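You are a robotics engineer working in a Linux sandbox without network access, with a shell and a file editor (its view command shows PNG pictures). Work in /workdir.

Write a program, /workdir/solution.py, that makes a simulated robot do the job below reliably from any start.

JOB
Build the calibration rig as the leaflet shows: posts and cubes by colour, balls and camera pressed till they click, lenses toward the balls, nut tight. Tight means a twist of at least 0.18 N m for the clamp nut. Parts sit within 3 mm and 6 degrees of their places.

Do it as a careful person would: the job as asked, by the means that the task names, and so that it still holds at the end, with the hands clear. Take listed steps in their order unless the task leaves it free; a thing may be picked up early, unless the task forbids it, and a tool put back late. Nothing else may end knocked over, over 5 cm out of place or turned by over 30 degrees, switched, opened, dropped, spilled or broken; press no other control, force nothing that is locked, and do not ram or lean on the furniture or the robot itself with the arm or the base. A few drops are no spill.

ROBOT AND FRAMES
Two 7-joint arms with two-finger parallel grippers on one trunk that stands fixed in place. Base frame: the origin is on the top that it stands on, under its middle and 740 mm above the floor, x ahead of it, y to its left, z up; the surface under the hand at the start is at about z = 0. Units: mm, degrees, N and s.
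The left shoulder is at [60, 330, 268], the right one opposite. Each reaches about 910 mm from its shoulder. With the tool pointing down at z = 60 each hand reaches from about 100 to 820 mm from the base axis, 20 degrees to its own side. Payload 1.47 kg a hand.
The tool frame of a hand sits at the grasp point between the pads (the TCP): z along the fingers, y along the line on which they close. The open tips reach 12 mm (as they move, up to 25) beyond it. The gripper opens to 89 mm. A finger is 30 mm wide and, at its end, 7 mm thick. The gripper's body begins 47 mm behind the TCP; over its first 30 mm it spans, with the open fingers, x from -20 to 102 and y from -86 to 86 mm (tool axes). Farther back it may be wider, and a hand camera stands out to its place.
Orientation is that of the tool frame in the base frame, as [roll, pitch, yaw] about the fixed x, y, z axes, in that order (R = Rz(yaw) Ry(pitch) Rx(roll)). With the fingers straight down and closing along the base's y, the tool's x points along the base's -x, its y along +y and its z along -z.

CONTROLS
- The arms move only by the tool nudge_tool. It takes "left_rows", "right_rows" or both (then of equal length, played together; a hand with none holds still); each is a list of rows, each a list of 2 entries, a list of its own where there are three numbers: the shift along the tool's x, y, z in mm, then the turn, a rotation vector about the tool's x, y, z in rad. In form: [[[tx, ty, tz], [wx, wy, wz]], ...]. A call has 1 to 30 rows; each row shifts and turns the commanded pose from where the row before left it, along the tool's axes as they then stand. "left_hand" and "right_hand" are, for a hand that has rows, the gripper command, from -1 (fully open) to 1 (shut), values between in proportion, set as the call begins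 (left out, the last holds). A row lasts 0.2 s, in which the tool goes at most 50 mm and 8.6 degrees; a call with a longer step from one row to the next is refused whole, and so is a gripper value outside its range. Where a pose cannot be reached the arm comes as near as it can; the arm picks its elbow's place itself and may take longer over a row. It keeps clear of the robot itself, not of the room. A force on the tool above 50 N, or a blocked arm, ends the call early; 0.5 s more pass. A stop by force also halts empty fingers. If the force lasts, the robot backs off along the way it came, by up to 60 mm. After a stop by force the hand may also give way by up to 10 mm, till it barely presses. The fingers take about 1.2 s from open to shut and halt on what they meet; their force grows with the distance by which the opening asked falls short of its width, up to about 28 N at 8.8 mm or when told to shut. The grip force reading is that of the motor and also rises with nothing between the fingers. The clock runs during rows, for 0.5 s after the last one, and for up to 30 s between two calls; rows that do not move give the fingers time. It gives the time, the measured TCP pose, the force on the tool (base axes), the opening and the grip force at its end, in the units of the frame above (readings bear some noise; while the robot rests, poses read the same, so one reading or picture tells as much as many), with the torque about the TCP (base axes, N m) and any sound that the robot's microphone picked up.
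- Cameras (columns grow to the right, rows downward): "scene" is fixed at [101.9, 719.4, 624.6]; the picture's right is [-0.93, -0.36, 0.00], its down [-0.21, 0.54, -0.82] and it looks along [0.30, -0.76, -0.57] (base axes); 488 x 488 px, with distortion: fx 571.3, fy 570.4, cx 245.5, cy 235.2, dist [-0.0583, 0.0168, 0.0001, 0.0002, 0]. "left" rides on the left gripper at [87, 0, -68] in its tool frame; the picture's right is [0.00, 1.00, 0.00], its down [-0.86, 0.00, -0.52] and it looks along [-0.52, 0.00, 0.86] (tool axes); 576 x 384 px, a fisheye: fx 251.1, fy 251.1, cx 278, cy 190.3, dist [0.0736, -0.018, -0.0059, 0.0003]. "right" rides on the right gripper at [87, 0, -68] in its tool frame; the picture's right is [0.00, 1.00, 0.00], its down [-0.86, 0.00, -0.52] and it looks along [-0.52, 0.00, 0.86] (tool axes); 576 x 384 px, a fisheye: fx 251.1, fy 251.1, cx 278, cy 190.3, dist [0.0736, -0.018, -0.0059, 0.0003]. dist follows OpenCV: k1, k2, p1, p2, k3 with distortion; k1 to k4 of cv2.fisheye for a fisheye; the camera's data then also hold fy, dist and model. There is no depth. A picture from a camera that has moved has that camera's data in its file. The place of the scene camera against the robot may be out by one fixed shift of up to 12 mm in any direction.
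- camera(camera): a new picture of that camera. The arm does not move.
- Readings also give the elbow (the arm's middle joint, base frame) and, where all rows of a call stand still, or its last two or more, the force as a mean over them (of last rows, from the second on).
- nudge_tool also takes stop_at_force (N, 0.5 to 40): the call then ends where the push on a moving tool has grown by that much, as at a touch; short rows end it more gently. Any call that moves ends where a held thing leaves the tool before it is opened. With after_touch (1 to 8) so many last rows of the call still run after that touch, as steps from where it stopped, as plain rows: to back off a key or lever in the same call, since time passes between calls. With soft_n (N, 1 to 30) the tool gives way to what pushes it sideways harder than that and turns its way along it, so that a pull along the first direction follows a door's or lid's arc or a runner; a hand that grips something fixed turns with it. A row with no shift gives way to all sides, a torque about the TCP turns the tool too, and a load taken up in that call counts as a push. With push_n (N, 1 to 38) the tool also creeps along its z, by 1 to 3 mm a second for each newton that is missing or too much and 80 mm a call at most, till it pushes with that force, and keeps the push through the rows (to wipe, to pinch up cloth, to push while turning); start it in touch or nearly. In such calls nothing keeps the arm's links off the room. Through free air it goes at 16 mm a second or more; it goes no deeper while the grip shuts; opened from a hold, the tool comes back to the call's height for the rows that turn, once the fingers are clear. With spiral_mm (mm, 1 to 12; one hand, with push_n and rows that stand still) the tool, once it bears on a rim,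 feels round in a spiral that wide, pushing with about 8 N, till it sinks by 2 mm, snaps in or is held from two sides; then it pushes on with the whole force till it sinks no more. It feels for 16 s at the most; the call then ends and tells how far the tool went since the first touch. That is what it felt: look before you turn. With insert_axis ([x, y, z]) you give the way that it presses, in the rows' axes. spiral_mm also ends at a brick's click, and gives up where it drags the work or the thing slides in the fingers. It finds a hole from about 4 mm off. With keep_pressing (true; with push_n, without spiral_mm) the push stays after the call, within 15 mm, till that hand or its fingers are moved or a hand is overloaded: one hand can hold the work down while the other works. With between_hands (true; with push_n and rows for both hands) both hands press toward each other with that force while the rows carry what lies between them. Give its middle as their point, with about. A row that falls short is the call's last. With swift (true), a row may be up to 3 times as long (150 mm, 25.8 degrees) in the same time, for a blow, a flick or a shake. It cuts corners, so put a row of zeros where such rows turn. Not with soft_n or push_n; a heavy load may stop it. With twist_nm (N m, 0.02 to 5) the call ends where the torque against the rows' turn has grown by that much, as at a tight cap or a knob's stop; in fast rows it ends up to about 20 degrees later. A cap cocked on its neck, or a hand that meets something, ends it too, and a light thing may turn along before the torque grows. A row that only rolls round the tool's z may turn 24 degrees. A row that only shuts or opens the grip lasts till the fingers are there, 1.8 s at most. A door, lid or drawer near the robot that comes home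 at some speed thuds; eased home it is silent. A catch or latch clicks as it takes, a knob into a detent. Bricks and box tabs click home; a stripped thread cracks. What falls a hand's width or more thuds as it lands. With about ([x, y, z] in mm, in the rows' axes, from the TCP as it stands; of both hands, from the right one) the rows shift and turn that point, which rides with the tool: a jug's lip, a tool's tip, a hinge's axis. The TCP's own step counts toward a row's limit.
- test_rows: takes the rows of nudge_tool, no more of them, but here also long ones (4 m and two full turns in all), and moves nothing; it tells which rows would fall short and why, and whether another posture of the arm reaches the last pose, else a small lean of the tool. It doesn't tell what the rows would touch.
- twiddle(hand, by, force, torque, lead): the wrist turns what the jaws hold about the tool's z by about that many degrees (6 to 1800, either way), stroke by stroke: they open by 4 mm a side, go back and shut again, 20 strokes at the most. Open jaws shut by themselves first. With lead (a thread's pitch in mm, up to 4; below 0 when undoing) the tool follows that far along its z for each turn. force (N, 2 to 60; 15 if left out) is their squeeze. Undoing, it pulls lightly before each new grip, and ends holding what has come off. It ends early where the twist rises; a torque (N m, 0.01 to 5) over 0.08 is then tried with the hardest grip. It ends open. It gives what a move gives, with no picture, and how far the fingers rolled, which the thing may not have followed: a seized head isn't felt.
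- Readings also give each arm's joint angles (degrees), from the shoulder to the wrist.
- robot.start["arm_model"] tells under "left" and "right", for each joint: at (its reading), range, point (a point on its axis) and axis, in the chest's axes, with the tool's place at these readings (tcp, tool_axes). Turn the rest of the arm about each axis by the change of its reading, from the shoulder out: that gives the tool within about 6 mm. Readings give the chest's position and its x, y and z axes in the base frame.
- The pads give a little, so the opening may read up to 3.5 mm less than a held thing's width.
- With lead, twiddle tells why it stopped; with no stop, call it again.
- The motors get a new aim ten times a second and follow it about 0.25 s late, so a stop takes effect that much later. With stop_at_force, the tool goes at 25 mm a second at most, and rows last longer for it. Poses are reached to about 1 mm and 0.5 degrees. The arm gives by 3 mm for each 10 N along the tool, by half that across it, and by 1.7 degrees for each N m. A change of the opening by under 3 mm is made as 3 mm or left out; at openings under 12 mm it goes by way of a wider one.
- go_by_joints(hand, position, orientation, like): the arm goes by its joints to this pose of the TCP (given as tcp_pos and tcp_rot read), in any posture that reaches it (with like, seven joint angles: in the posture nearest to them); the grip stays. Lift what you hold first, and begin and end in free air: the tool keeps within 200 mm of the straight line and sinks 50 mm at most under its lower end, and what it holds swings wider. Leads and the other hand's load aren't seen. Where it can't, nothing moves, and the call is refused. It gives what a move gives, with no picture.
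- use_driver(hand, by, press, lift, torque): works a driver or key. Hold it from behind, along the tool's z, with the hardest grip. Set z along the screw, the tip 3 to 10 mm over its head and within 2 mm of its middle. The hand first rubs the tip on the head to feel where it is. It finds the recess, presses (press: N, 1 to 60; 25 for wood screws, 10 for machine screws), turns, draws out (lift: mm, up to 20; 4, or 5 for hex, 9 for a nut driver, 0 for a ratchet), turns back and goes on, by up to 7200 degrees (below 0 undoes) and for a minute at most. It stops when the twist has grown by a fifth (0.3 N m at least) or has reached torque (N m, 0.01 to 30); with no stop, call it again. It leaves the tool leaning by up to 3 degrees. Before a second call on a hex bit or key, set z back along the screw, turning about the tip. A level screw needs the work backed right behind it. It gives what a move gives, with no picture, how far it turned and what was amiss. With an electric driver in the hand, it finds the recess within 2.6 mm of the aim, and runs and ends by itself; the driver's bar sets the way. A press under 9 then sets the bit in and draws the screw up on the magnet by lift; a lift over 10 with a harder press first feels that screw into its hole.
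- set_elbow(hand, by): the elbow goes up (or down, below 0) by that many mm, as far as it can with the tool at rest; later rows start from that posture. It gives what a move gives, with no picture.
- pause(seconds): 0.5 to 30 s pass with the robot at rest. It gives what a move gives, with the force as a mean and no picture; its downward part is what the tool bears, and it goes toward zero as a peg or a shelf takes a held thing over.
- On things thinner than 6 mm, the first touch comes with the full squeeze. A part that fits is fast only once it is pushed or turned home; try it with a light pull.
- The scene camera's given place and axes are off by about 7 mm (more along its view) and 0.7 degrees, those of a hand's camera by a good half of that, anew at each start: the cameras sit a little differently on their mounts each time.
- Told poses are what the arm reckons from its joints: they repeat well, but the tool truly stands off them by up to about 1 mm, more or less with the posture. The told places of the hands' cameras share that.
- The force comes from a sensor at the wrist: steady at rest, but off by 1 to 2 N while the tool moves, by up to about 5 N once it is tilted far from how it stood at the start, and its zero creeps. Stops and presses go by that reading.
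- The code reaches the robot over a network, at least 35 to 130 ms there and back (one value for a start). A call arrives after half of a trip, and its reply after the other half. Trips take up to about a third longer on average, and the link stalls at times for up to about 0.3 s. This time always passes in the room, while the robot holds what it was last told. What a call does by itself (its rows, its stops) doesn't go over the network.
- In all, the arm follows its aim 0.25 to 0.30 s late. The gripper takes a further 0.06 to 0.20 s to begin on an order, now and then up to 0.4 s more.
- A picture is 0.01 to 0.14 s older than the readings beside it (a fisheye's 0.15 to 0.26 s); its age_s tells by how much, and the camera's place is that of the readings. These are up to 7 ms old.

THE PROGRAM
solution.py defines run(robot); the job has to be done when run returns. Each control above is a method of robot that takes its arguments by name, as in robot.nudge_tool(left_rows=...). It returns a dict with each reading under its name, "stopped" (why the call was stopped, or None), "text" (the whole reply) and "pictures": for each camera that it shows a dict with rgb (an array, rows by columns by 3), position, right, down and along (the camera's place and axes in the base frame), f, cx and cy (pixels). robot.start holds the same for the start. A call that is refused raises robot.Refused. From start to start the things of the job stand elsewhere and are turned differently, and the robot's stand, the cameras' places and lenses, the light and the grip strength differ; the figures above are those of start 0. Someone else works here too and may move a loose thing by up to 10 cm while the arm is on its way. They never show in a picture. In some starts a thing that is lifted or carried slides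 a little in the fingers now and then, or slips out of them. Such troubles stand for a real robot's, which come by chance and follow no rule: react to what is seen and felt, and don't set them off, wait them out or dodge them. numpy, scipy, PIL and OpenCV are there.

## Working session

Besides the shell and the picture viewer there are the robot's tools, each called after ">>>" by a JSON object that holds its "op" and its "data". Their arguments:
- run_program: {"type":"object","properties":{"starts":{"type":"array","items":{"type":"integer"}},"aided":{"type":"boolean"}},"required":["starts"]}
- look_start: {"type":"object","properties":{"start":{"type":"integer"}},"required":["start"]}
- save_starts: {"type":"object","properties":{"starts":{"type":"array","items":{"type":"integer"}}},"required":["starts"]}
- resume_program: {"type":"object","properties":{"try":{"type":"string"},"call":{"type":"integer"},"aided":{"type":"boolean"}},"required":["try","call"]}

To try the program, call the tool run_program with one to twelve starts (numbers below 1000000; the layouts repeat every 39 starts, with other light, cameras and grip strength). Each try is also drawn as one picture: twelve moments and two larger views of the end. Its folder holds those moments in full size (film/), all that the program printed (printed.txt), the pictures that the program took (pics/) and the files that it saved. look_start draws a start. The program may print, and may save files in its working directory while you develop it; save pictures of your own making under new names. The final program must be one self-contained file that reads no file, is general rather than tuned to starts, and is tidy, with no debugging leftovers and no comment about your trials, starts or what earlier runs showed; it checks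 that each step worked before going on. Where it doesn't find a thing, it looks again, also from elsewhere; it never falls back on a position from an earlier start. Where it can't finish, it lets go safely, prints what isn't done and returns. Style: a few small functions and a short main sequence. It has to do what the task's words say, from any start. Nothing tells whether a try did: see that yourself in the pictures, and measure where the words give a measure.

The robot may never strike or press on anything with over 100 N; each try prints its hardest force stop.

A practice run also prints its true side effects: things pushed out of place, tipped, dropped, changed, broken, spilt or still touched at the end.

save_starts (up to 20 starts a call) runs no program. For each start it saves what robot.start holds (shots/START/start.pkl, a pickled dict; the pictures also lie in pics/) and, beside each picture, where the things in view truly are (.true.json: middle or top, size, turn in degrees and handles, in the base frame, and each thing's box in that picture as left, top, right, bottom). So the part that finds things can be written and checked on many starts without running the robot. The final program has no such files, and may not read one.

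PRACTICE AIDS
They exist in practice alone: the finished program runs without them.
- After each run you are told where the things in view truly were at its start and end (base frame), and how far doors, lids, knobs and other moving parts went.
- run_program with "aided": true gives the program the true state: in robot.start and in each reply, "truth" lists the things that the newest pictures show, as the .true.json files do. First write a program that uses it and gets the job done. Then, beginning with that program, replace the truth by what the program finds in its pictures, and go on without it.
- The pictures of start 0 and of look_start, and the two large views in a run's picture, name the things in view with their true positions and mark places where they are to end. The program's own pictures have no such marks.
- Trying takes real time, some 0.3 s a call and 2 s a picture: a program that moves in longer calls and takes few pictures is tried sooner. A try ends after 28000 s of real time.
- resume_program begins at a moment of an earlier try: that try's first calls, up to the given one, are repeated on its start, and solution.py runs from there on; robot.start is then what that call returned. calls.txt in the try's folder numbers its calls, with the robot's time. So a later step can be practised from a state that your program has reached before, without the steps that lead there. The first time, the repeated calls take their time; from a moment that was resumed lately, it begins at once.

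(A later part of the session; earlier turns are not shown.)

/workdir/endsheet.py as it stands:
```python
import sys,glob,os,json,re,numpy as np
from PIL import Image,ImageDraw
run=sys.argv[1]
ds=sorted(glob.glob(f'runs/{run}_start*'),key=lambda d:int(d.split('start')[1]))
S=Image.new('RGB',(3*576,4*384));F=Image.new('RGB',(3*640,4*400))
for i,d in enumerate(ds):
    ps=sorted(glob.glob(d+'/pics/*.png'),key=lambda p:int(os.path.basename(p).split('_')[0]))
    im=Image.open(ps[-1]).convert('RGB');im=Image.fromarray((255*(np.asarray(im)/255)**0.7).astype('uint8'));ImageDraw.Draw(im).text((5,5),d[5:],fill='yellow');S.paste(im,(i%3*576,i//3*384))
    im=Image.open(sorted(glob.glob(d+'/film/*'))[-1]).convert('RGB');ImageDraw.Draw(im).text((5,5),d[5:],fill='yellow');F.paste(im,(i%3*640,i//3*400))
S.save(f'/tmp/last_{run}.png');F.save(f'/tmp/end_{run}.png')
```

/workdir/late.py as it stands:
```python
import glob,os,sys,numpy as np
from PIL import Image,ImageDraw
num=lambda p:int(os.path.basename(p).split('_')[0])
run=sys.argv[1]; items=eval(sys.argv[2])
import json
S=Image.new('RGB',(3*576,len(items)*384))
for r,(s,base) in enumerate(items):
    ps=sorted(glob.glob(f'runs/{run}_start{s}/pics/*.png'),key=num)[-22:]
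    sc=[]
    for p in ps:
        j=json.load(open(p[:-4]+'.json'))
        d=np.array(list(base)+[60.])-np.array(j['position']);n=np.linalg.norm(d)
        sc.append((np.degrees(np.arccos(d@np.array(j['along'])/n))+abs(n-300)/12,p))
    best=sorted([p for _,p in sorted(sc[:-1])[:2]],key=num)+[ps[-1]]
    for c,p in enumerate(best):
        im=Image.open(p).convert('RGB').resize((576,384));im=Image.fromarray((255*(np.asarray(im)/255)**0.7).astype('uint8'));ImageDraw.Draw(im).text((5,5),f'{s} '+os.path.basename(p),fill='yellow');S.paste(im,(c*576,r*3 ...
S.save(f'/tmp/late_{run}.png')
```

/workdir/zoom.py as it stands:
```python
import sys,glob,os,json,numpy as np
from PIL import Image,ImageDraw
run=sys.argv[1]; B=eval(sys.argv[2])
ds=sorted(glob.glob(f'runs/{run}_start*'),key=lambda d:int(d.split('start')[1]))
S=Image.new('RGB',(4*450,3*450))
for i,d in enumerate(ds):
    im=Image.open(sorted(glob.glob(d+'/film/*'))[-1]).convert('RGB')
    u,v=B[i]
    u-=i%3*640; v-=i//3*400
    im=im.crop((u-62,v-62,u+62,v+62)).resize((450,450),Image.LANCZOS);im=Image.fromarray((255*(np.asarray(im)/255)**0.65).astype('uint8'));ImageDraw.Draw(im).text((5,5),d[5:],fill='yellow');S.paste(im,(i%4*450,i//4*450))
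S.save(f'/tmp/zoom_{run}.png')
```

>>> {"op": "run_program", "data": {"starts": [291,293,294,295,298,299,300,301,303,304,306,307]}}

```text
start 291: the program ran to its end; ended at 1421 s after 814 calls; force stops 0; side effects: none; picture: runs/047_start291/film.png
truly, at the start (base frame, mm): rig base middle [461.0, 38.0, 17.0], turned -85.0 degrees; red post middle [392.0, -242.0, 29.0], turned -90.0 degrees; yellow post middle [392.0, -138.0, 39.0], turned -90.0 degrees; blue post middle [448.0, -190.0, 49.0], turned -90.0 degrees; red post middle [392.0, -190.0, 29.0], turned -90.0 degrees; blue post middle [448.0, -242.0, 49.0], turned -90.0 degrees; yellow post middle [448.0, -138.0, 39.0], turned -90.0 degrees; green tag cube middle [304.0, 131.0, 17.0], turned -59.0 degrees; orange tag cube middle [152.0, 246.0, 17.0], turned 93.0 degrees; camera mast middle [460.0, 270.0, 66.0], turned -90.0 degrees; camera bracket middle [332.0, 341.0, 9.0], turned 9.0 degrees; marker ball middle [185.0, -160.0, 11.0], turned 104.0 degrees; marker ball middle [272.0, -190.0, 19.0], turned -90.0 degrees; marker ball middle [167.0, -244.0, 11.0], turned 74.0 degrees; marker ball middle [328.0, -138.0, 19.0], turned -90.0 degrees; marker ball middle [328.0, -190.0, 19.0], turned -90.0 degrees
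truly, at the end (base frame, mm): rig base middle [460.0, 38.0, 17.0], turned -84.0 degrees; red post middle [511.0, -71.0, 38.0], turned -101.0 degrees; yellow post middle [516.0, 68.0, 48.0], turned -122.0 degrees; blue post middle [522.0, -2.0, 58.0], turned -29.0 degrees; red post middle [400.0, 57.0, 38.0], turned -39.0 degrees; blue post middle [432.0, -78.0, 58.0], turned -28.0 degrees; yellow post middle [407.0, -13.0, 48.0], turned -117.0 degrees; green tag cube middle [396.0, 122.0, 29.0], turned 96.0 degrees; orange tag cube middle [508.0, 132.0, 29.0], turned 96.0 degrees; camera mast middle [450.0, 144.0, 75.0], turned -174.0 degrees; camera bracket middle [452.0, 121.0, 123.0], turned -85.0 degrees; marker ball middle [511.0, -71.0, 73.0], turned -159.0 degrees; marker ball middle [522.0, -2.0, 113.0], turned -54.0 degrees; marker ball middle [407.0, -13.0, 93.0], turned -175.0 degrees; marker ball middle [400.0, 57.0, 73.0], turned -132.0 degrees; marker ball middle [516.0, 68.0, 93.0], turned -123.0 degrees
Done: the rig is built.

start 293: the program ran to its end; ended at 1712 s after 1017 calls; force stops 0; side effects: none; picture: runs/047_start293/film.png
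truly, at the start (base frame, mm): rig base middle [339.0, 62.0, 17.0], turned -89.0 degrees; red post middle [392.0, -242.0, 29.0], turned -90.0 degrees; yellow post middle [392.0, -138.0, 39.0], turned -90.0 degrees; blue post middle [448.0, -190.0, 49.0], turned -90.0 degrees; red post middle [392.0, -190.0, 29.0], turned -90.0 degrees; blue post middle [448.0, -242.0, 49.0], turned -90.0 degrees; yellow post middle [448.0, -138.0, 39.0], turned -90.0 degrees; green tag cube middle [205.0, 220.0, 17.0], turned -71.0 degrees; orange tag cube middle [272.0, 372.0, 17.0], turned 58.0 degrees; camera mast middle [460.0, 270.0, 66.0], turned -90.0 degrees; camera bracket middle [486.0, 23.0, 9.0], turned -105.0 degrees; marker ball middle [106.0, -44.0, 11.0], turned 80.0 degrees; marker ball middle [141.0, -170.0, 11.0], turned 98.0 degrees; marker ball middle [155.0, -257.0, 11.0], turned 124.0 degrees; marker ball middle [452.0, -85.0, 11.0], turned 151.0 degrees; marker ball middle [353.0, -193.0, 12.0], turned 74.0 degrees
truly, at the end (base frame, mm): rig base middle [339.0, 62.0, 17.0], turned -89.0 degrees; red post middle [280.0, 86.0, 38.0], turned 16.0 degrees; yellow post middle [396.0, 89.0, 48.0], turned -143.0 degrees; blue post middle [301.0, -52.0, 58.0], turned -69.0 degrees; red post middle [381.0, -50.0, 38.0], turned -53.0 degrees; blue post middle [397.0, 19.0, 58.0], turned -121.0 degrees; yellow post middle [281.0, 16.0, 48.0], turned -121.0 degrees; green tag cube middle [280.0, 151.0, 29.0], turned -89.0 degrees; orange tag cube middle [393.0, 154.0, 29.0], turned 91.0 degrees; camera mast middle [336.0, 169.0, 75.0], turned -89.0 degrees; camera bracket middle [337.0, 147.0, 123.0], turned -90.0 degrees; marker ball middle [280.0, 86.0,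 73.0], turned -149.0 degrees; marker ball middle [301.0, -52.0, 113.0], turned 75.0 degrees; marker ball middle [381.0, -50.0, 73.0], turned -163.0 degrees; marker ball middle [396.0, 89.0, 93.0], turned 136.0 degrees; marker ball middle [397.0, 19.0, 113.0], turned 77.0 degrees
ball: it slipped out of the fingers
Done: the rig is built.

start 294: the program ran to its end; ended at 2780 s after 1528 calls; force stops 0; side effects: none; picture: runs/047_start294/film.png
truly, at the start (base frame, mm): rig base middle [375.0, 20.0, 17.0], turned -90.0 degrees; red post middle [392.0, -292.0, 29.0], turned -90.0 degrees; yellow post middle [392.0, -188.0, 39.0], turned -90.0 degrees; blue post middle [448.0, -240.0, 49.0], turned -90.0 degrees; red post middle [392.0, -240.0, 29.0], turned -90.0 degrees; blue post middle [448.0, -292.0, 49.0], turned -90.0 degrees; yellow post middle [448.0, -188.0, 39.0], turned -90.0 degrees; green tag cube middle [240.0, 57.0, 17.0], turned -150.0 degrees; orange tag cube middle [263.0, 217.0, 17.0], turned 75.0 degrees; camera mast middle [460.0, 220.0, 66.0], turned -90.0 degrees; camera bracket middle [538.0, 215.0, 9.0], turned 104.0 degrees; marker ball middle [239.0, -80.0, 11.0], turned 47.0 degrees; marker ball middle [138.0, -169.0, 11.0], turned -21.0 degrees; marker ball middle [272.0, -292.0, 19.0], turned -90.0 degrees; marker ball middle [351.0, -154.0, 11.0], turned -47.0 degrees; marker ball middle [328.0, -240.0, 19.0], turned -90.0 degrees
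truly, at the end (base frame, mm): rig base middle [375.0, 20.0, 17.0], turned -90.0 degrees; red post middle [415.0, -93.0, 38.0], turned 12.0 degrees; yellow post middle [433.0, 45.0, 48.0], turned -46.0 degrees; blue post middle [335.0, -93.0, 58.0], turned -68.0 degrees; red post middle [317.0, 45.0, 38.0], turned 102.0 degrees; blue post middle [433.0, -25.0, 58.0], turned 13.0 degrees; yellow post middle [317.0, -25.0, 48.0], turned 54.0 degrees; green tag cube middle [319.0, 111.0, 29.0], turned -90.0 degrees; orange tag cube middle [431.0, 110.0, 29.0], turned 90.0 degrees; camera bracket middle [375.0, 104.0, 123.0], turned -90.0 degrees; marker ball middle [433.0, -25.0, 113.0], turned -118.0 degrees; marker ball middle [415.0, -93.0, 73.0], turned -150.0 degrees; marker ball middle [433.0, 45.0, 93.0], turned -126.0 degrees; marker ball middle [317.0, 45.0, 73.0], turned -145.0 degrees; marker ball middle [317.0, -25.0, 93.0], turned -50.0 degrees; marker ball middle [335.0, -93.0, 113.0], turned -67.0 degrees
yellow post: the hand fell short of its pose
red post: it slipped out of the fingers
ball: it slipped out of the fingers
ball: it slipped out of the fingers
ball: it isn't where it was seen
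Done: the rig is built.

start 295: the program ran to its end; ended at 2293 s after 1258 calls; force stops 0; side effects: none; picture: runs/047_start295/film.png
truly, at the start (base frame, mm): rig base middle [271.0, -122.0, 17.0], turned -4.0 degrees; red post middle [342.0, -392.0, 29.0], turned -90.0 degrees; yellow post middle [342.0, -288.0, 39.0], turned -90.0 degrees; blue post middle [398.0, -340.0, 49.0], turned -90.0 degrees; red post middle [342.0, -340.0, 29.0], turned -90.0 degrees; blue post middle [398.0, -392.0, 49.0], turned -90.0 degrees; yellow post middle [398.0, -288.0, 39.0], turned -90.0 degrees; green tag cube middle [330.0, 5.0, 17.0], turned -96.0 degrees; camera mast middle [410.0, 120.0, 66.0], turned -90.0 degrees; camera bracket middle [387.0, 200.0, 9.0], turned 133.0 degrees; marker ball middle [37.0, -198.0, 11.0], turned 92.0 degrees; marker ball middle [222.0, -340.0, 19.0], turned -90.0 degrees; marker ball middle [14.0, -254.0, 11.0], turned 77.0 degrees; marker ball middle [278.0, -288.0, 19.0], turned -90.0 degrees; marker ball middle [278.0, -340.0, 19.0], turned -90.0 degrees; marker ball middle [278.0, -392.0, 19.0], turned -90.0 degrees
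truly, at the end (base frame, mm): rig base middle [271.0, -122.0, 17.0], turned -4.0 degrees; yellow post middle [251.0, -63.0, 48.0], turned -24.0 degrees; blue post middle [381.0, -170.0, 58.0], turned -91.0 degrees; red post middle [242.0, -178.0, 38.0], turned -3.0 degrees; green tag cube middle [178.0, -172.0, 29.0], turned 176.0 degrees; orange tag cube middle [186.0, -60.0, 29.0], turned -4.0 degrees; camera mast middle [165.0, -114.0, 75.0], turned -4.0 degrees; camera bracket middle [188.0, -116.0, 123.0], turned -5.0 degrees; marker ball middle [381.0, -170.0, 113.0], turned -124.0 degrees; marker ball middle [242.0, -178.0, 73.0], turned -98.0 degrees; marker ball middle [251.0, -63.0, 93.0], turned -44.0 degrees; marker ball middle [387.0, -91.0, 73.0], turned -63.0 degrees; clamp nut middle [167.0, -115.0, 137.0], turned 111.0 degrees; stereo camera middle [209.0, -118.0, 142.0], turned -4.0 degrees; leaflet middle [604.0, -98.0, 133.0], turned -100.0 degrees
ball: it was pushed out of a tight spot
ball: it was pushed out of a tight spot
ball: it was pushed out of a tight spot
Done: the rig is built.

start 298: the program ran to its end; ended at 1785 s after 994 calls; force stops 0; side effects: none; picture: runs/047_start298/film.png
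truly, at the start (base frame, mm): rig base middle [331.0, 173.0, 17.0], turned 39.0 degrees; red post middle [392.0, -142.0, 29.0], turned -90.0 degrees; yellow post middle [392.0, -38.0, 39.0], turned -90.0 degrees; blue post middle [448.0, -90.0, 49.0], turned -90.0 degrees; red post middle [392.0, -90.0, 29.0], turned -90.0 degrees; blue post middle [448.0, -142.0, 49.0], turned -90.0 degrees; yellow post middle [448.0, -38.0, 39.0], turned -90.0 degrees; green tag cube middle [227.0, 397.0, 17.0], turned -74.0 degrees; orange tag cube middle [121.0, 458.0, 17.0], turned -155.0 degrees; camera mast middle [460.0, 370.0, 66.0], turned -90.0 degrees; camera bracket middle [332.0, 590.0, 9.0], turned -86.0 degrees; marker ball middle [118.0, 43.0, 11.0], turned -62.0 degrees; marker ball middle [272.0, -90.0, 19.0], turned -90.0 degrees; marker ball middle [111.0, -61.0, 11.0], turned 136.0 degrees; marker ball middle [322.0, -12.0, 12.0], turned 142.0 degrees; marker ball middle [328.0, -90.0, 19.0], turned -90.0 degrees
truly, at the end (base frame, mm): rig base middle [331.0, 173.0, 17.0], turned 39.0 degrees; red post middle [395.0, 275.0, 38.0], turned -110.0 degrees; yellow post middle [276.0, 203.0, 48.0], turned -76.0 degrees; blue post middle [330.0, 247.0, 58.0], turned -130.0 degrees; red post middle [349.0, 112.0, 38.0], turned -10.0 degrees; blue post middle [444.0, 213.0, 58.0], turned -129.0 degrees; yellow post middle [403.0, 156.0, 48.0], turned -42.0 degrees; green tag cube middle [297.0, 73.0, 29.0], turned -141.0 degrees; orange tag cube middle [227.0, 160.0, 29.0], turned -141.0 degrees; camera mast middle [249.0, 106.0, 75.0], turned -141.0 degrees; camera bracket middle [266.0, 120.0, 123.0], turned 38.0 degrees; marker ball middle [395.0, 275.0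, 73.0], turned 9.0 degrees; marker ball middle [330.0, 247.0, 113.0], turned -56.0 degrees; marker ball middle [349.0, 112.0, 73.0], turned -156.0 degrees; marker ball middle [403.0, 156.0, 93.0], turned -119.0 degrees; marker ball middle [444.0, 213.0, 113.0], turned -101.0 degrees
Done: the rig is built.

start 299: the program ran to its end; ended at 2625 s after 1359 calls; force stops 0; side effects: none; picture: runs/047_start299/film.png
truly, at the start (base frame, mm): rig base middle [393.0, -35.0, 17.0], turned -82.0 degrees; red post middle [392.0, -342.0, 29.0], turned -90.0 degrees; yellow post middle [392.0, -238.0, 39.0], turned -90.0 degrees; blue post middle [448.0, -290.0, 49.0], turned -90.0 degrees; red post middle [392.0, -290.0, 29.0], turned -90.0 degrees; blue post middle [448.0, -342.0, 49.0], turned -90.0 degrees; yellow post middle [448.0, -238.0, 39.0], turned -90.0 degrees; green tag cube middle [116.0, 79.0, 17.0], turned 45.0 degrees; orange tag cube middle [168.0, 202.0, 17.0], turned 79.0 degrees; camera mast middle [460.0, 170.0, 66.0], turned -90.0 degrees; camera bracket middle [353.0, 252.0, 9.0], turned 84.0 degrees; marker ball middle [254.0, -47.0, 11.0], turned 32.0 degrees; marker ball middle [217.0, -236.0, 11.0], turned 84.0 degrees; marker ball middle [167.0, -250.0, 11.0], turned -50.0 degrees; marker ball middle [331.0, -213.0, 13.0], turned -173.0 degrees; marker ball middle [328.0, -290.0, 19.0], turned -90.0 degrees
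truly, at the end (base frame, mm): rig base middle [394.0, -35.0, 17.0], turned -82.0 degrees; red post middle [333.0, -19.0, 38.0], turned 15.0 degrees; yellow post middle [342.0, -88.0, 48.0], turned 21.0 degrees; blue post middle [457.0, -71.0, 58.0], turned 33.0 degrees; red post middle [449.0, -141.0, 38.0], turned 25.0 degrees; blue post middle [369.0, -152.0, 58.0], turned 44.0 degrees; yellow post middle [447.0, -2.0, 48.0], turned -68.0 degrees; green tag cube middle [326.0, 47.0, 29.0], turned -82.0 degrees; orange tag cube middle [437.0, 62.0, 29.0], turned 8.0 degrees; camera mast middle [379.0, 71.0, 75.0], turned 8.0 degrees; camera bracket middle [382.0, 48.0, 123.0], turned -82.0 degrees; marker ball middle [449.0, -141.0, 73.0], turned -157.0 degrees; marker ball middle [333.0, -19.0, 73.0], turned 68.0 degrees; marker ball middle [457.0, -71.0, 113.0], turned 64.0 degrees; marker ball middle [342.0, -88.0, 93.0], turned -173.0 degrees; marker ball middle [369.0, -152.0, 113.0], turned -74.0 degrees
ball: no grip reaches it
ball: no grip reaches it
ball: no grip reaches it
ball: no grip reaches it
ball: no grip reaches it
bracket: it has moved
bracket: it isn't where it was seen
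Done: the rig is built.

start 300: the program ran to its end; ended at 2467 s after 1271 calls; force stops 0; side effects: none; picture: runs/047_start300/film.png
truly, at the start (base frame, mm): rig base middle [234.0, 63.0, 17.0], turned 81.0 degrees; red post middle [392.0, -242.0, 29.0], turned -90.0 degrees; yellow post middle [392.0, -138.0, 39.0], turned -90.0 degrees; blue post middle [448.0, -190.0, 49.0], turned -90.0 degrees; red post middle [392.0, -190.0, 29.0], turned -90.0 degrees; blue post middle [448.0, -242.0, 49.0], turned -90.0 degrees; yellow post middle [448.0, -138.0, 39.0], turned -90.0 degrees; green tag cube middle [375.0, 169.0, 17.0], turned 101.0 degrees; orange tag cube middle [217.0, 350.0, 17.0], turned 3.0 degrees; camera mast middle [460.0, 270.0, 66.0], turned -90.0 degrees; camera bracket middle [452.0, 67.0, 9.0], turned -82.0 degrees; marker ball middle [272.0, -138.0, 19.0], turned -90.0 degrees; marker ball middle [149.0, -175.0, 11.0], turned -44.0 degrees; marker ball middle [180.0, -304.0, 11.0], turned -28.0 degrees; marker ball middle [328.0, -138.0, 19.0], turned -90.0 degrees; marker ball middle [328.0, -190.0, 19.0], turned -90.0 degrees
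truly, at the end (base frame, mm): rig base middle [234.0, 63.0, 17.0], turned 81.0 degrees; red post middle [287.0, 30.0, 38.0], turned 72.0 degrees; yellow post middle [173.0, 47.0, 48.0], turned -4.0 degrees; blue post middle [290.0, 169.0, 58.0], turned -22.0 degrees; green tag cube middle [275.0, -34.0, 29.0], turned 171.0 degrees; orange tag cube middle [165.0, -18.0, 29.0], turned -9.0 degrees; camera mast middle [217.0, -42.0, 75.0], turned -99.0 degrees; camera bracket middle [221.0, -20.0, 123.0], turned 80.0 degrees; marker ball middle [212.0, 181.0, 73.0], turned -24.0 degrees; marker ball middle [287.0, 30.0, 73.0], turned -144.0 degrees; marker ball middle [173.0, 47.0, 93.0], turned -50.0 degrees; marker ball middle [290.0, 169.0, 113.0], turned -58.0 degrees; marker ball middle [183.0, 117.0, 113.0], turned -129.0 degrees; clamp nut middle [217.0, -40.0, 137.0], turned -132.0 degrees; stereo camera middle [224.0, 1.0, 142.0], turned 80.0 degrees
ball: no grip reaches it
ball: no grip reaches it
ball: it isn't where it was seen
Done: the rig is built.

start 301: the program ran to its end; ended at 1535 s after 897 calls; force stops 0; side effects: none; picture: runs/047_start301/film.png
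truly, at the start (base frame, mm): rig base middle [319.0, 80.0, 17.0], turned 155.0 degrees; red post middle [342.0, -242.0, 29.0], turned -90.0 degrees; yellow post middle [342.0, -138.0, 39.0], turned -90.0 degrees; blue post middle [398.0, -190.0, 49.0], turned -90.0 degrees; red post middle [342.0, -190.0, 29.0], turned -90.0 degrees; blue post middle [398.0, -242.0, 49.0], turned -90.0 degrees; yellow post middle [398.0, -138.0, 39.0], turned -90.0 degrees; green tag cube middle [186.0, 315.0, 17.0], turned -124.0 degrees; orange tag cube middle [302.0, 333.0, 17.0], turned -12.0 degrees; camera mast middle [410.0, 270.0, 66.0], turned -90.0 degrees; camera bracket middle [482.0, 283.0, 9.0], turned 99.0 degrees; marker ball middle [102.0, -34.0, 11.0], turned 28.0 degrees; marker ball middle [222.0, -190.0, 19.0], turned -90.0 degrees; marker ball middle [352.0, -363.0, 11.0], turned 24.0 degrees; marker ball middle [306.0, -101.0, 11.0], turned 14.0 degrees; marker ball middle [278.0, -190.0, 19.0], turned -90.0 degrees
truly, at the end (base frame, mm): rig base middle [319.0, 80.0, 17.0], turned 155.0 degrees; red post middle [367.0, 122.0, 38.0], turned -56.0 degrees; yellow post middle [304.0, 152.0, 48.0], turned 43.0 degrees; blue post middle [254.0, 47.0, 58.0], turned -37.0 degrees; red post middle [200.0, 92.0, 38.0], turned -72.0 degrees; blue post middle [234.0, 165.0, 58.0], turned 35.0 degrees; yellow post middle [317.0, 17.0, 48.0], turned 40.0 degrees; green tag cube middle [425.0, 92.0, 29.0], turned -25.0 degrees; orange tag cube middle [376.0, -9.0, 29.0], turned -115.0 degrees; camera mast middle [416.0, 34.0, 75.0], turned -115.0 degrees; camera bracket middle [395.0, 44.0, 123.0], turned 154.0 degrees; marker ball middle [200.0, 92.0, 73.0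], turned 140.0 degrees; marker ball middle [367.0, 122.0, 73.0], turned -128.0 degrees; marker ball middle [304.0, 152.0, 93.0], turned -145.0 degrees; marker ball middle [234.0, 165.0, 113.0], turned -149.0 degrees; marker ball middle [254.0, 47.0, 113.0], turned -39.0 degrees
Done: the rig is built.

start 303: the program ran to its end; ended at 1572 s after 912 calls; force stops 0; side effects: none; picture: runs/047_start303/film.png
truly, at the start (base frame, mm): rig base middle [363.0, 49.0, 17.0], turned -81.0 degrees; red post middle [392.0, -242.0, 29.0], turned -90.0 degrees; yellow post middle [392.0, -138.0, 39.0], turned -90.0 degrees; blue post middle [448.0, -190.0, 49.0], turned -90.0 degrees; red post middle [392.0, -190.0, 29.0], turned -90.0 degrees; blue post middle [448.0, -242.0, 49.0], turned -90.0 degrees; yellow post middle [448.0, -138.0, 39.0], turned -90.0 degrees; green tag cube middle [166.0, 270.0, 17.0], turned -15.0 degrees; orange tag cube middle [330.0, 325.0, 17.0], turned 42.0 degrees; camera mast middle [460.0, 270.0, 66.0], turned -90.0 degrees; camera bracket middle [201.0, 93.0, 9.0], turned -39.0 degrees; marker ball middle [172.0, -53.0, 11.0], turned -103.0 degrees; marker ball middle [292.0, -301.0, 11.0], turned 87.0 degrees; marker ball middle [134.0, -167.0, 11.0], turned -31.0 degrees; marker ball middle [328.0, -138.0, 19.0], turned -90.0 degrees; marker ball middle [328.0, -190.0, 19.0], turned -90.0 degrees
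truly, at the end (base frame, mm): rig base middle [363.0, 49.0, 17.0], turned -81.0 degrees; red post middle [301.0, 65.0, 38.0], turned 62.0 degrees; yellow post middle [416.0, 83.0, 48.0], turned -27.0 degrees; blue post middle [341.0, -68.0, 58.0], turned -174.0 degrees; red post middle [420.0, -56.0, 38.0], turned -117.0 degrees; blue post middle [428.0, 14.0, 58.0], turned -154.0 degrees; yellow post middle [313.0, -5.0, 48.0], turned -179.0 degrees; green tag cube middle [294.0, 129.0, 29.0], turned -81.0 degrees; orange tag cube middle [405.0, 147.0, 29.0], turned 9.0 degrees; camera mast middle [346.0, 155.0, 75.0], turned -81.0 degrees; camera bracket middle [350.0, 132.0, 123.0], turned -81.0 degrees; marker ball middle [420.0, -56.0, 73.0], turned -158.0 degrees; marker ball middle [313.0, -5.0, 93.0], turned 84.0 degrees; marker ball middle [341.0, -68.0, 113.0], turned -157.0 degrees; marker ball middle [416.0, 83.0, 93.0], turned 144.0 degrees; marker ball middle [301.0, 65.0, 73.0], turned -140.0 degrees
orange cube: it isn't where it was seen
Done: the rig is built.

start 304: the program ran to its end; ended at 2095 s after 1146 calls; force stops 0; side effects: none; picture: runs/047_start304/film.png
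truly, at the start (base frame, mm): rig base middle [357.0, -44.0, 17.0], turned 154.0 degrees; red post middle [392.0, -342.0, 29.0], turned -90.0 degrees; yellow post middle [392.0, -238.0, 39.0], turned -90.0 degrees; blue post middle [448.0, -290.0, 49.0], turned -90.0 degrees; red post middle [392.0, -290.0, 29.0], turned -90.0 degrees; blue post middle [448.0, -342.0, 49.0], turned -90.0 degrees; yellow post middle [448.0, -238.0, 39.0], turned -90.0 degrees; green tag cube middle [272.0, 125.0, 17.0], turned -92.0 degrees; orange tag cube middle [151.0, 249.0, 17.0], turned 170.0 degrees; camera mast middle [460.0, 170.0, 66.0], turned -90.0 degrees; camera bracket middle [448.0, 272.0, 9.0], turned 60.0 degrees; marker ball middle [237.0, -248.0, 11.0], turned 77.0 degrees; marker ball middle [193.0, -224.0, 11.0], turned 88.0 degrees; marker ball middle [228.0, -371.0, 11.0], turned -56.0 degrees; marker ball middle [328.0, -238.0, 19.0], turned -90.0 degrees; marker ball middle [328.0, -290.0, 19.0], turned -90.0 degrees
truly, at the end (base frame, mm): rig base middle [357.0, -44.0, 17.0], turned 154.0 degrees; red post middle [405.0, -3.0, 38.0], turned -113.0 degrees; yellow post middle [354.0, -107.0, 48.0], turned 39.0 degrees; blue post middle [274.0, 42.0, 58.0], turned -36.0 degrees; red post middle [239.0, -29.0, 38.0], turned -53.0 degrees; blue post middle [291.0, -76.0, 58.0], turned -60.0 degrees; yellow post middle [343.0, 29.0, 48.0], turned -5.0 degrees; green tag cube middle [463.0, -33.0, 29.0], turned 64.0 degrees; orange tag cube middle [413.0, -134.0, 29.0], turned 64.0 degrees; camera mast middle [453.0, -91.0, 75.0], turned -26.0 degrees; camera bracket middle [433.0, -81.0, 123.0], turned 154.0 degrees; marker ball middle [239.0, -29.0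, 73.0], turned 1.0 degrees; marker ball middle [354.0, -107.0, 93.0], turned -161.0 degrees; marker ball middle [343.0, 29.0, 93.0], turned 75.0 degrees; marker ball middle [405.0, -3.0, 73.0], turned -94.0 degrees; marker ball middle [291.0, -76.0, 113.0], turned -82.0 degrees
camera: it isn't where it was seen
Done: the rig is built.

start 306: the program ran to its end; ended at 2235 s after 1247 calls; force stops 0; side effects: none; picture: runs/047_start306/film.png
truly, at the start (base frame, mm): rig base middle [284.0, 124.0, 17.0], turned -84.0 degrees; red post middle [292.0, -192.0, 29.0], turned -90.0 degrees; yellow post middle [292.0, -88.0, 39.0], turned -90.0 degrees; blue post middle [348.0, -140.0, 49.0], turned -90.0 degrees; red post middle [292.0, -140.0, 29.0], turned -90.0 degrees; blue post middle [348.0, -192.0, 49.0], turned -90.0 degrees; yellow post middle [348.0, -88.0, 39.0], turned -90.0 degrees; green tag cube middle [68.0, 119.0, 17.0], turned -137.0 degrees; orange tag cube middle [189.0, 308.0, 17.0], turned -133.0 degrees; camera mast middle [360.0, 320.0, 66.0], turned -90.0 degrees; camera bracket middle [491.0, 385.0, 9.0], turned 5.0 degrees; marker ball middle [151.0, 94.0, 11.0], turned -14.0 degrees; marker ball middle [147.0, -29.0, 11.0], turned -35.0 degrees; marker ball middle [46.0, -152.0, 11.0], turned -155.0 degrees; marker ball middle [212.0, -57.0, 12.0], turned 141.0 degrees; marker ball middle [228.0, -140.0, 19.0], turned -90.0 degrees
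truly, at the end (base frame, mm): rig base middle [283.0, 124.0, 17.0], turned -84.0 degrees; red post middle [336.0, 16.0, 38.0], turned -27.0 degrees; yellow post middle [338.0, 156.0, 48.0], turned -151.0 degrees; blue post middle [346.0, 86.0, 58.0], turned -36.0 degrees; red post middle [222.0, 143.0, 38.0], turned -135.0 degrees; blue post middle [256.0, 8.0, 58.0], turned -126.0 degrees; yellow post middle [231.0, 73.0, 48.0], turned -43.0 degrees; green tag cube middle [218.0, 208.0, 29.0], turned -174.0 degrees; orange tag cube middle [329.0, 220.0, 29.0], turned 96.0 degrees; camera mast middle [271.0, 230.0, 75.0], turned -84.0 degrees; camera bracket middle [274.0, 208.0, 123.0], turned -84.0 degrees; marker ball middle [338.0, 156.0, 93.0], turned 112.0 degrees; marker ball middle [336.0, 16.0, 73.0], turned 171.0 degrees; marker ball middle [256.0, 8.0, 113.0], turned -158.0 degrees; marker ball middle [231.0, 73.0, 93.0], turned -143.0 degrees; marker ball middle [346.0, 86.0, 113.0], turned -69.0 degrees
ball: it isn't where it was seen
ball: it isn't where it was seen
ball: it isn't where it was seen
Done: the rig is built.

start 307: the program ran to its end; ended at 1813 s after 995 calls; force stops 0; side effects: none; picture: runs/047_start307/film.png
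truly, at the start (base frame, mm): rig base middle [336.0, 87.0, 17.0], turned 165.0 degrees; red post middle [392.0, -192.0, 29.0], turned -90.0 degrees; yellow post middle [392.0, -88.0, 39.0], turned -90.0 degrees; blue post middle [448.0, -140.0, 49.0], turned -90.0 degrees; red post middle [392.0, -140.0, 29.0], turned -90.0 degrees; blue post middle [448.0, -192.0, 49.0], turned -90.0 degrees; yellow post middle [448.0, -88.0, 39.0], turned -90.0 degrees; green tag cube middle [307.0, 256.0, 17.0], turned -152.0 degrees; orange tag cube middle [137.0, 218.0, 17.0], turned 108.0 degrees; camera mast middle [460.0, 320.0, 66.0], turned -90.0 degrees; camera bracket middle [320.0, 465.0, 9.0], turned 153.0 degrees; marker ball middle [228.0, -84.0, 11.0], turned -2.0 degrees; marker ball middle [134.0, -117.0, 11.0], turned -61.0 degrees; marker ball middle [287.0, -263.0, 11.0], turned -178.0 degrees; marker ball middle [328.0, -88.0, 19.0], turned -90.0 degrees; marker ball middle [356.0, -175.0, 11.0], turned 3.0 degrees
truly, at the end (base frame, mm): rig base middle [336.0, 87.0, 17.0], turned 165.0 degrees; red post middle [216.0, 78.0, 38.0], turned -36.0 degrees; yellow post middle [345.0, 24.0, 48.0], turned -77.0 degrees; blue post middle [277.0, 43.0, 58.0], turned -151.0 degrees; red post middle [375.0, 137.0, 38.0], turned -71.0 degrees; blue post middle [237.0, 155.0, 58.0], turned 20.0 degrees; yellow post middle [308.0, 155.0, 48.0], turned 11.0 degrees; green tag cube middle [437.0, 118.0, 29.0], turned -105.0 degrees; orange tag cube middle [408.0, 10.0, 29.0], turned 75.0 degrees; camera mast middle [439.0, 59.0, 75.0], turned -105.0 degrees; camera bracket middle [417.0, 65.0, 123.0], turned 165.0 degrees; marker ball middle [216.0, 78.0, 73.0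], turned 135.0 degrees; marker ball middle [277.0, 43.0, 113.0], turned -150.0 degrees; marker ball middle [345.0, 24.0, 93.0], turned -163.0 degrees; marker ball middle [237.0, 155.0, 113.0], turned -63.0 degrees; marker ball middle [375.0, 137.0, 73.0], turned 106.0 degrees
Done: the rig is built.
```

```bash
cd /workdir && cmp solution.py runs/047_start291/solution.py && cmp solution.py runs/045_start157/solution.py && echo same && python endsheet.py 047; grep -c "slipped" runs/04[567]_*/printed.txt | grep -v ':0'; grep -L "Done: the rig" runs/04[567]_*/printed.txt
```

```text
same
runs/045_start168/printed.txt:1
runs/045_start172/printed.txt:3
runs/046_start242/printed.txt:2
runs/046_start248/printed.txt:2
runs/047_start293/printed.txt:1
runs/047_start294/printed.txt:3
```

View /tmp/end_047.png

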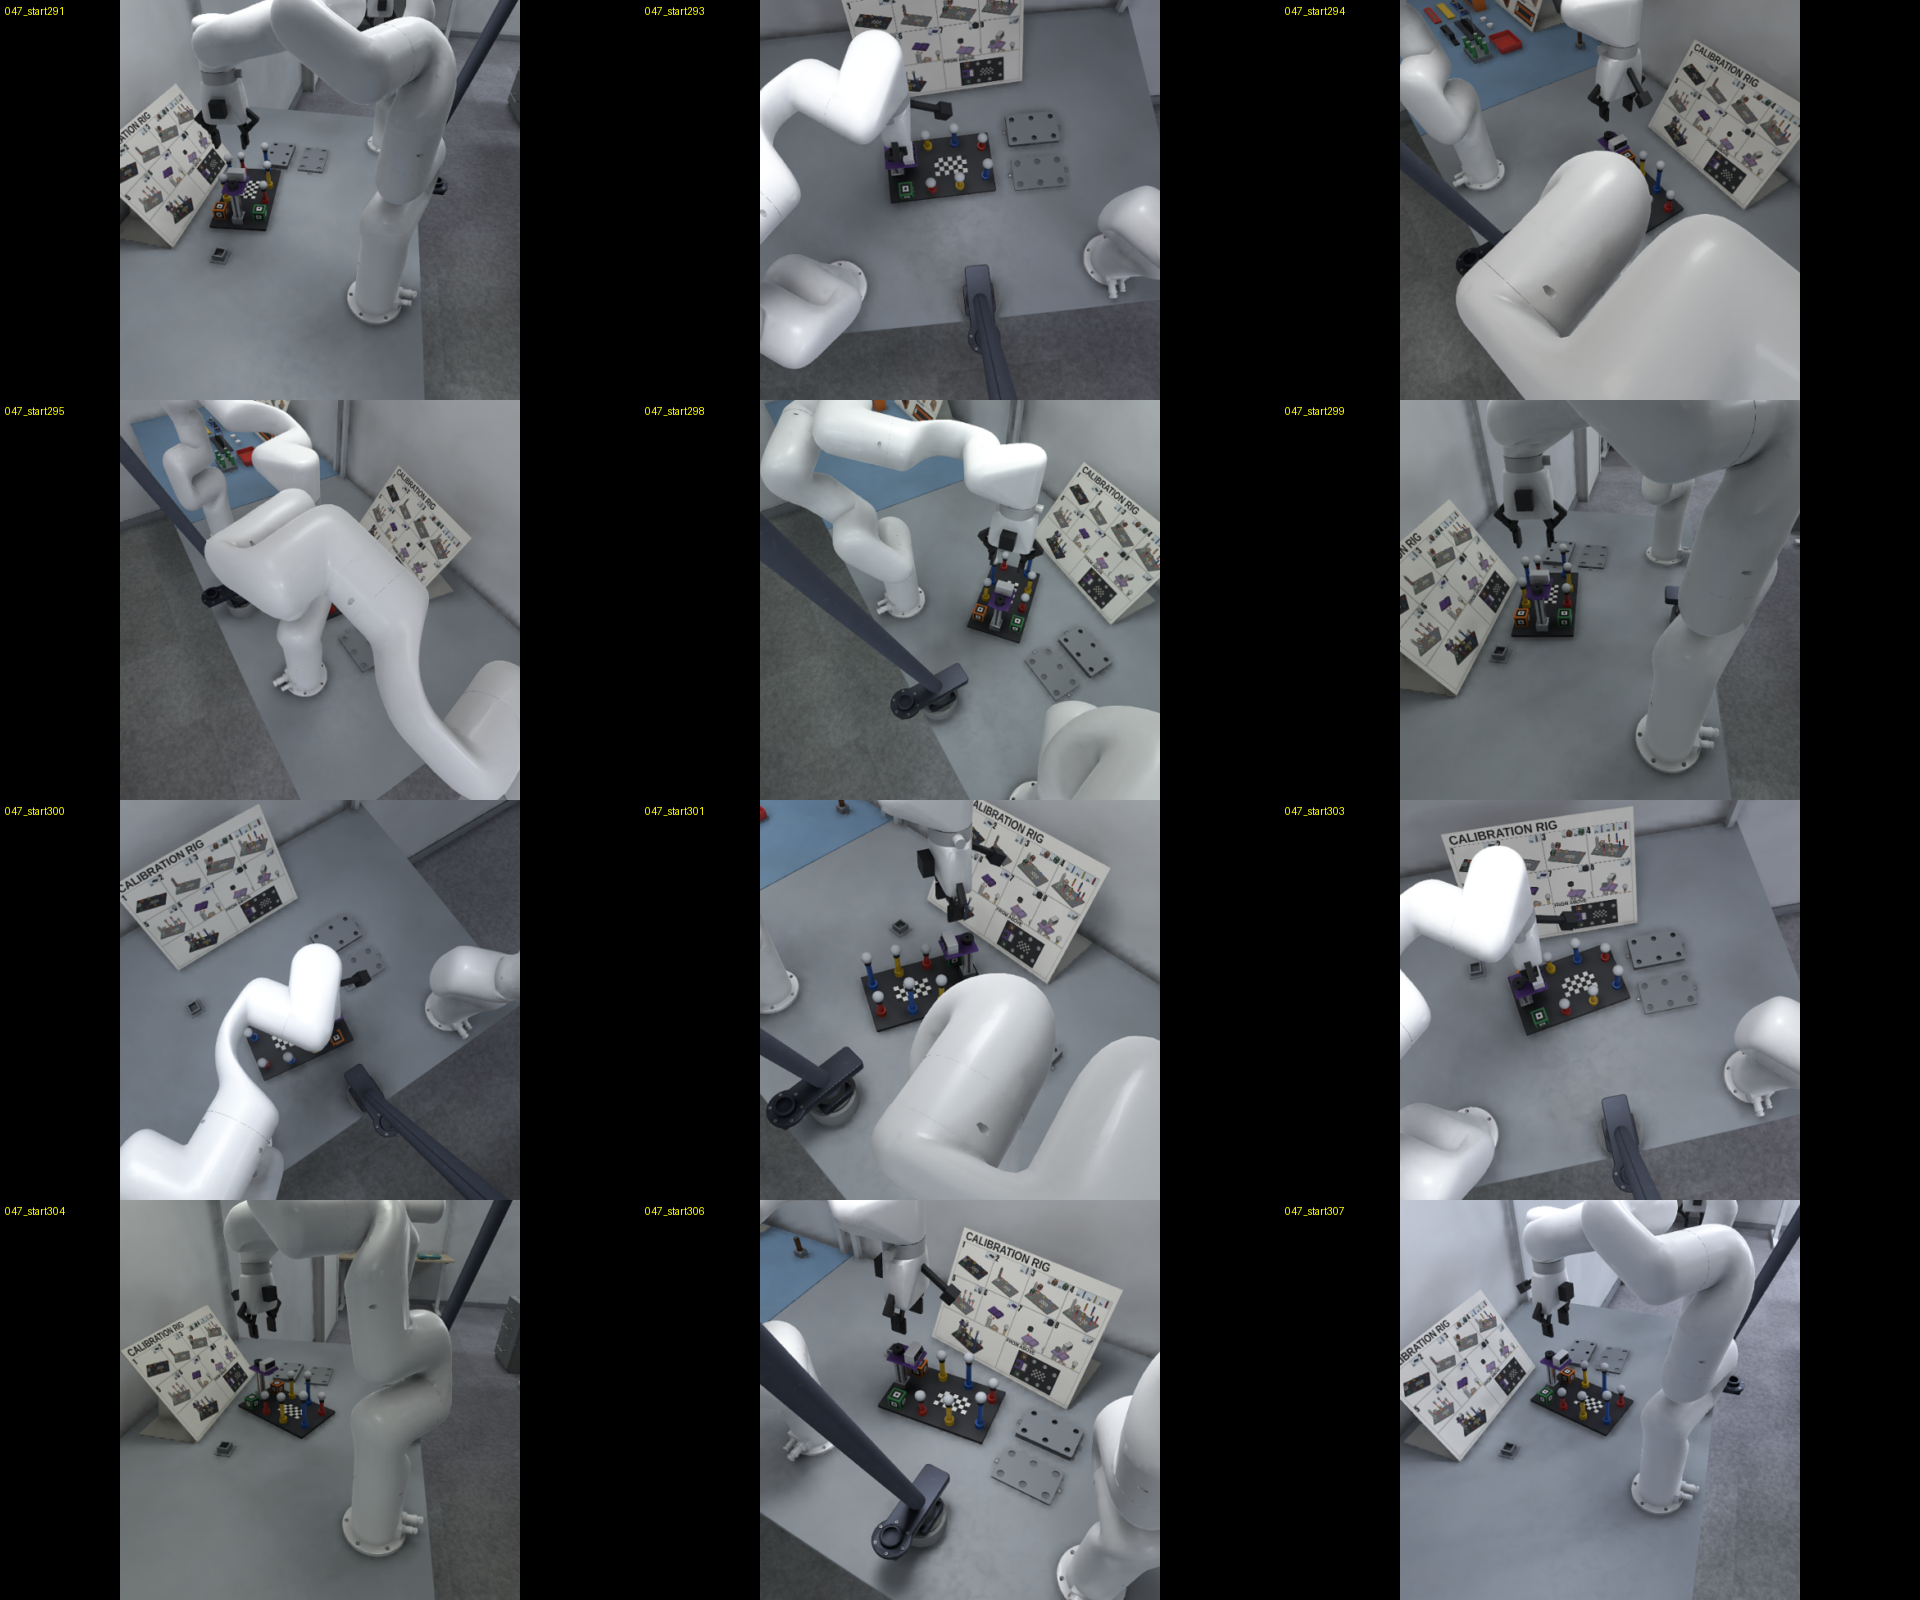

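```bash
cd /workdir && python zoom.py 047 "[(245,185),(940,160),(1635,180),(330,590),(1003,595),(1548,590),(298,1030),(922,980),(1570,985),(287,1395),(940,1385),(1582,1385)]"; python late.py 047 "[(294,(375,20)),(295,(271,-122)),(300,(234,63))]" 2>/dev/null
```

```text
(no output)
```

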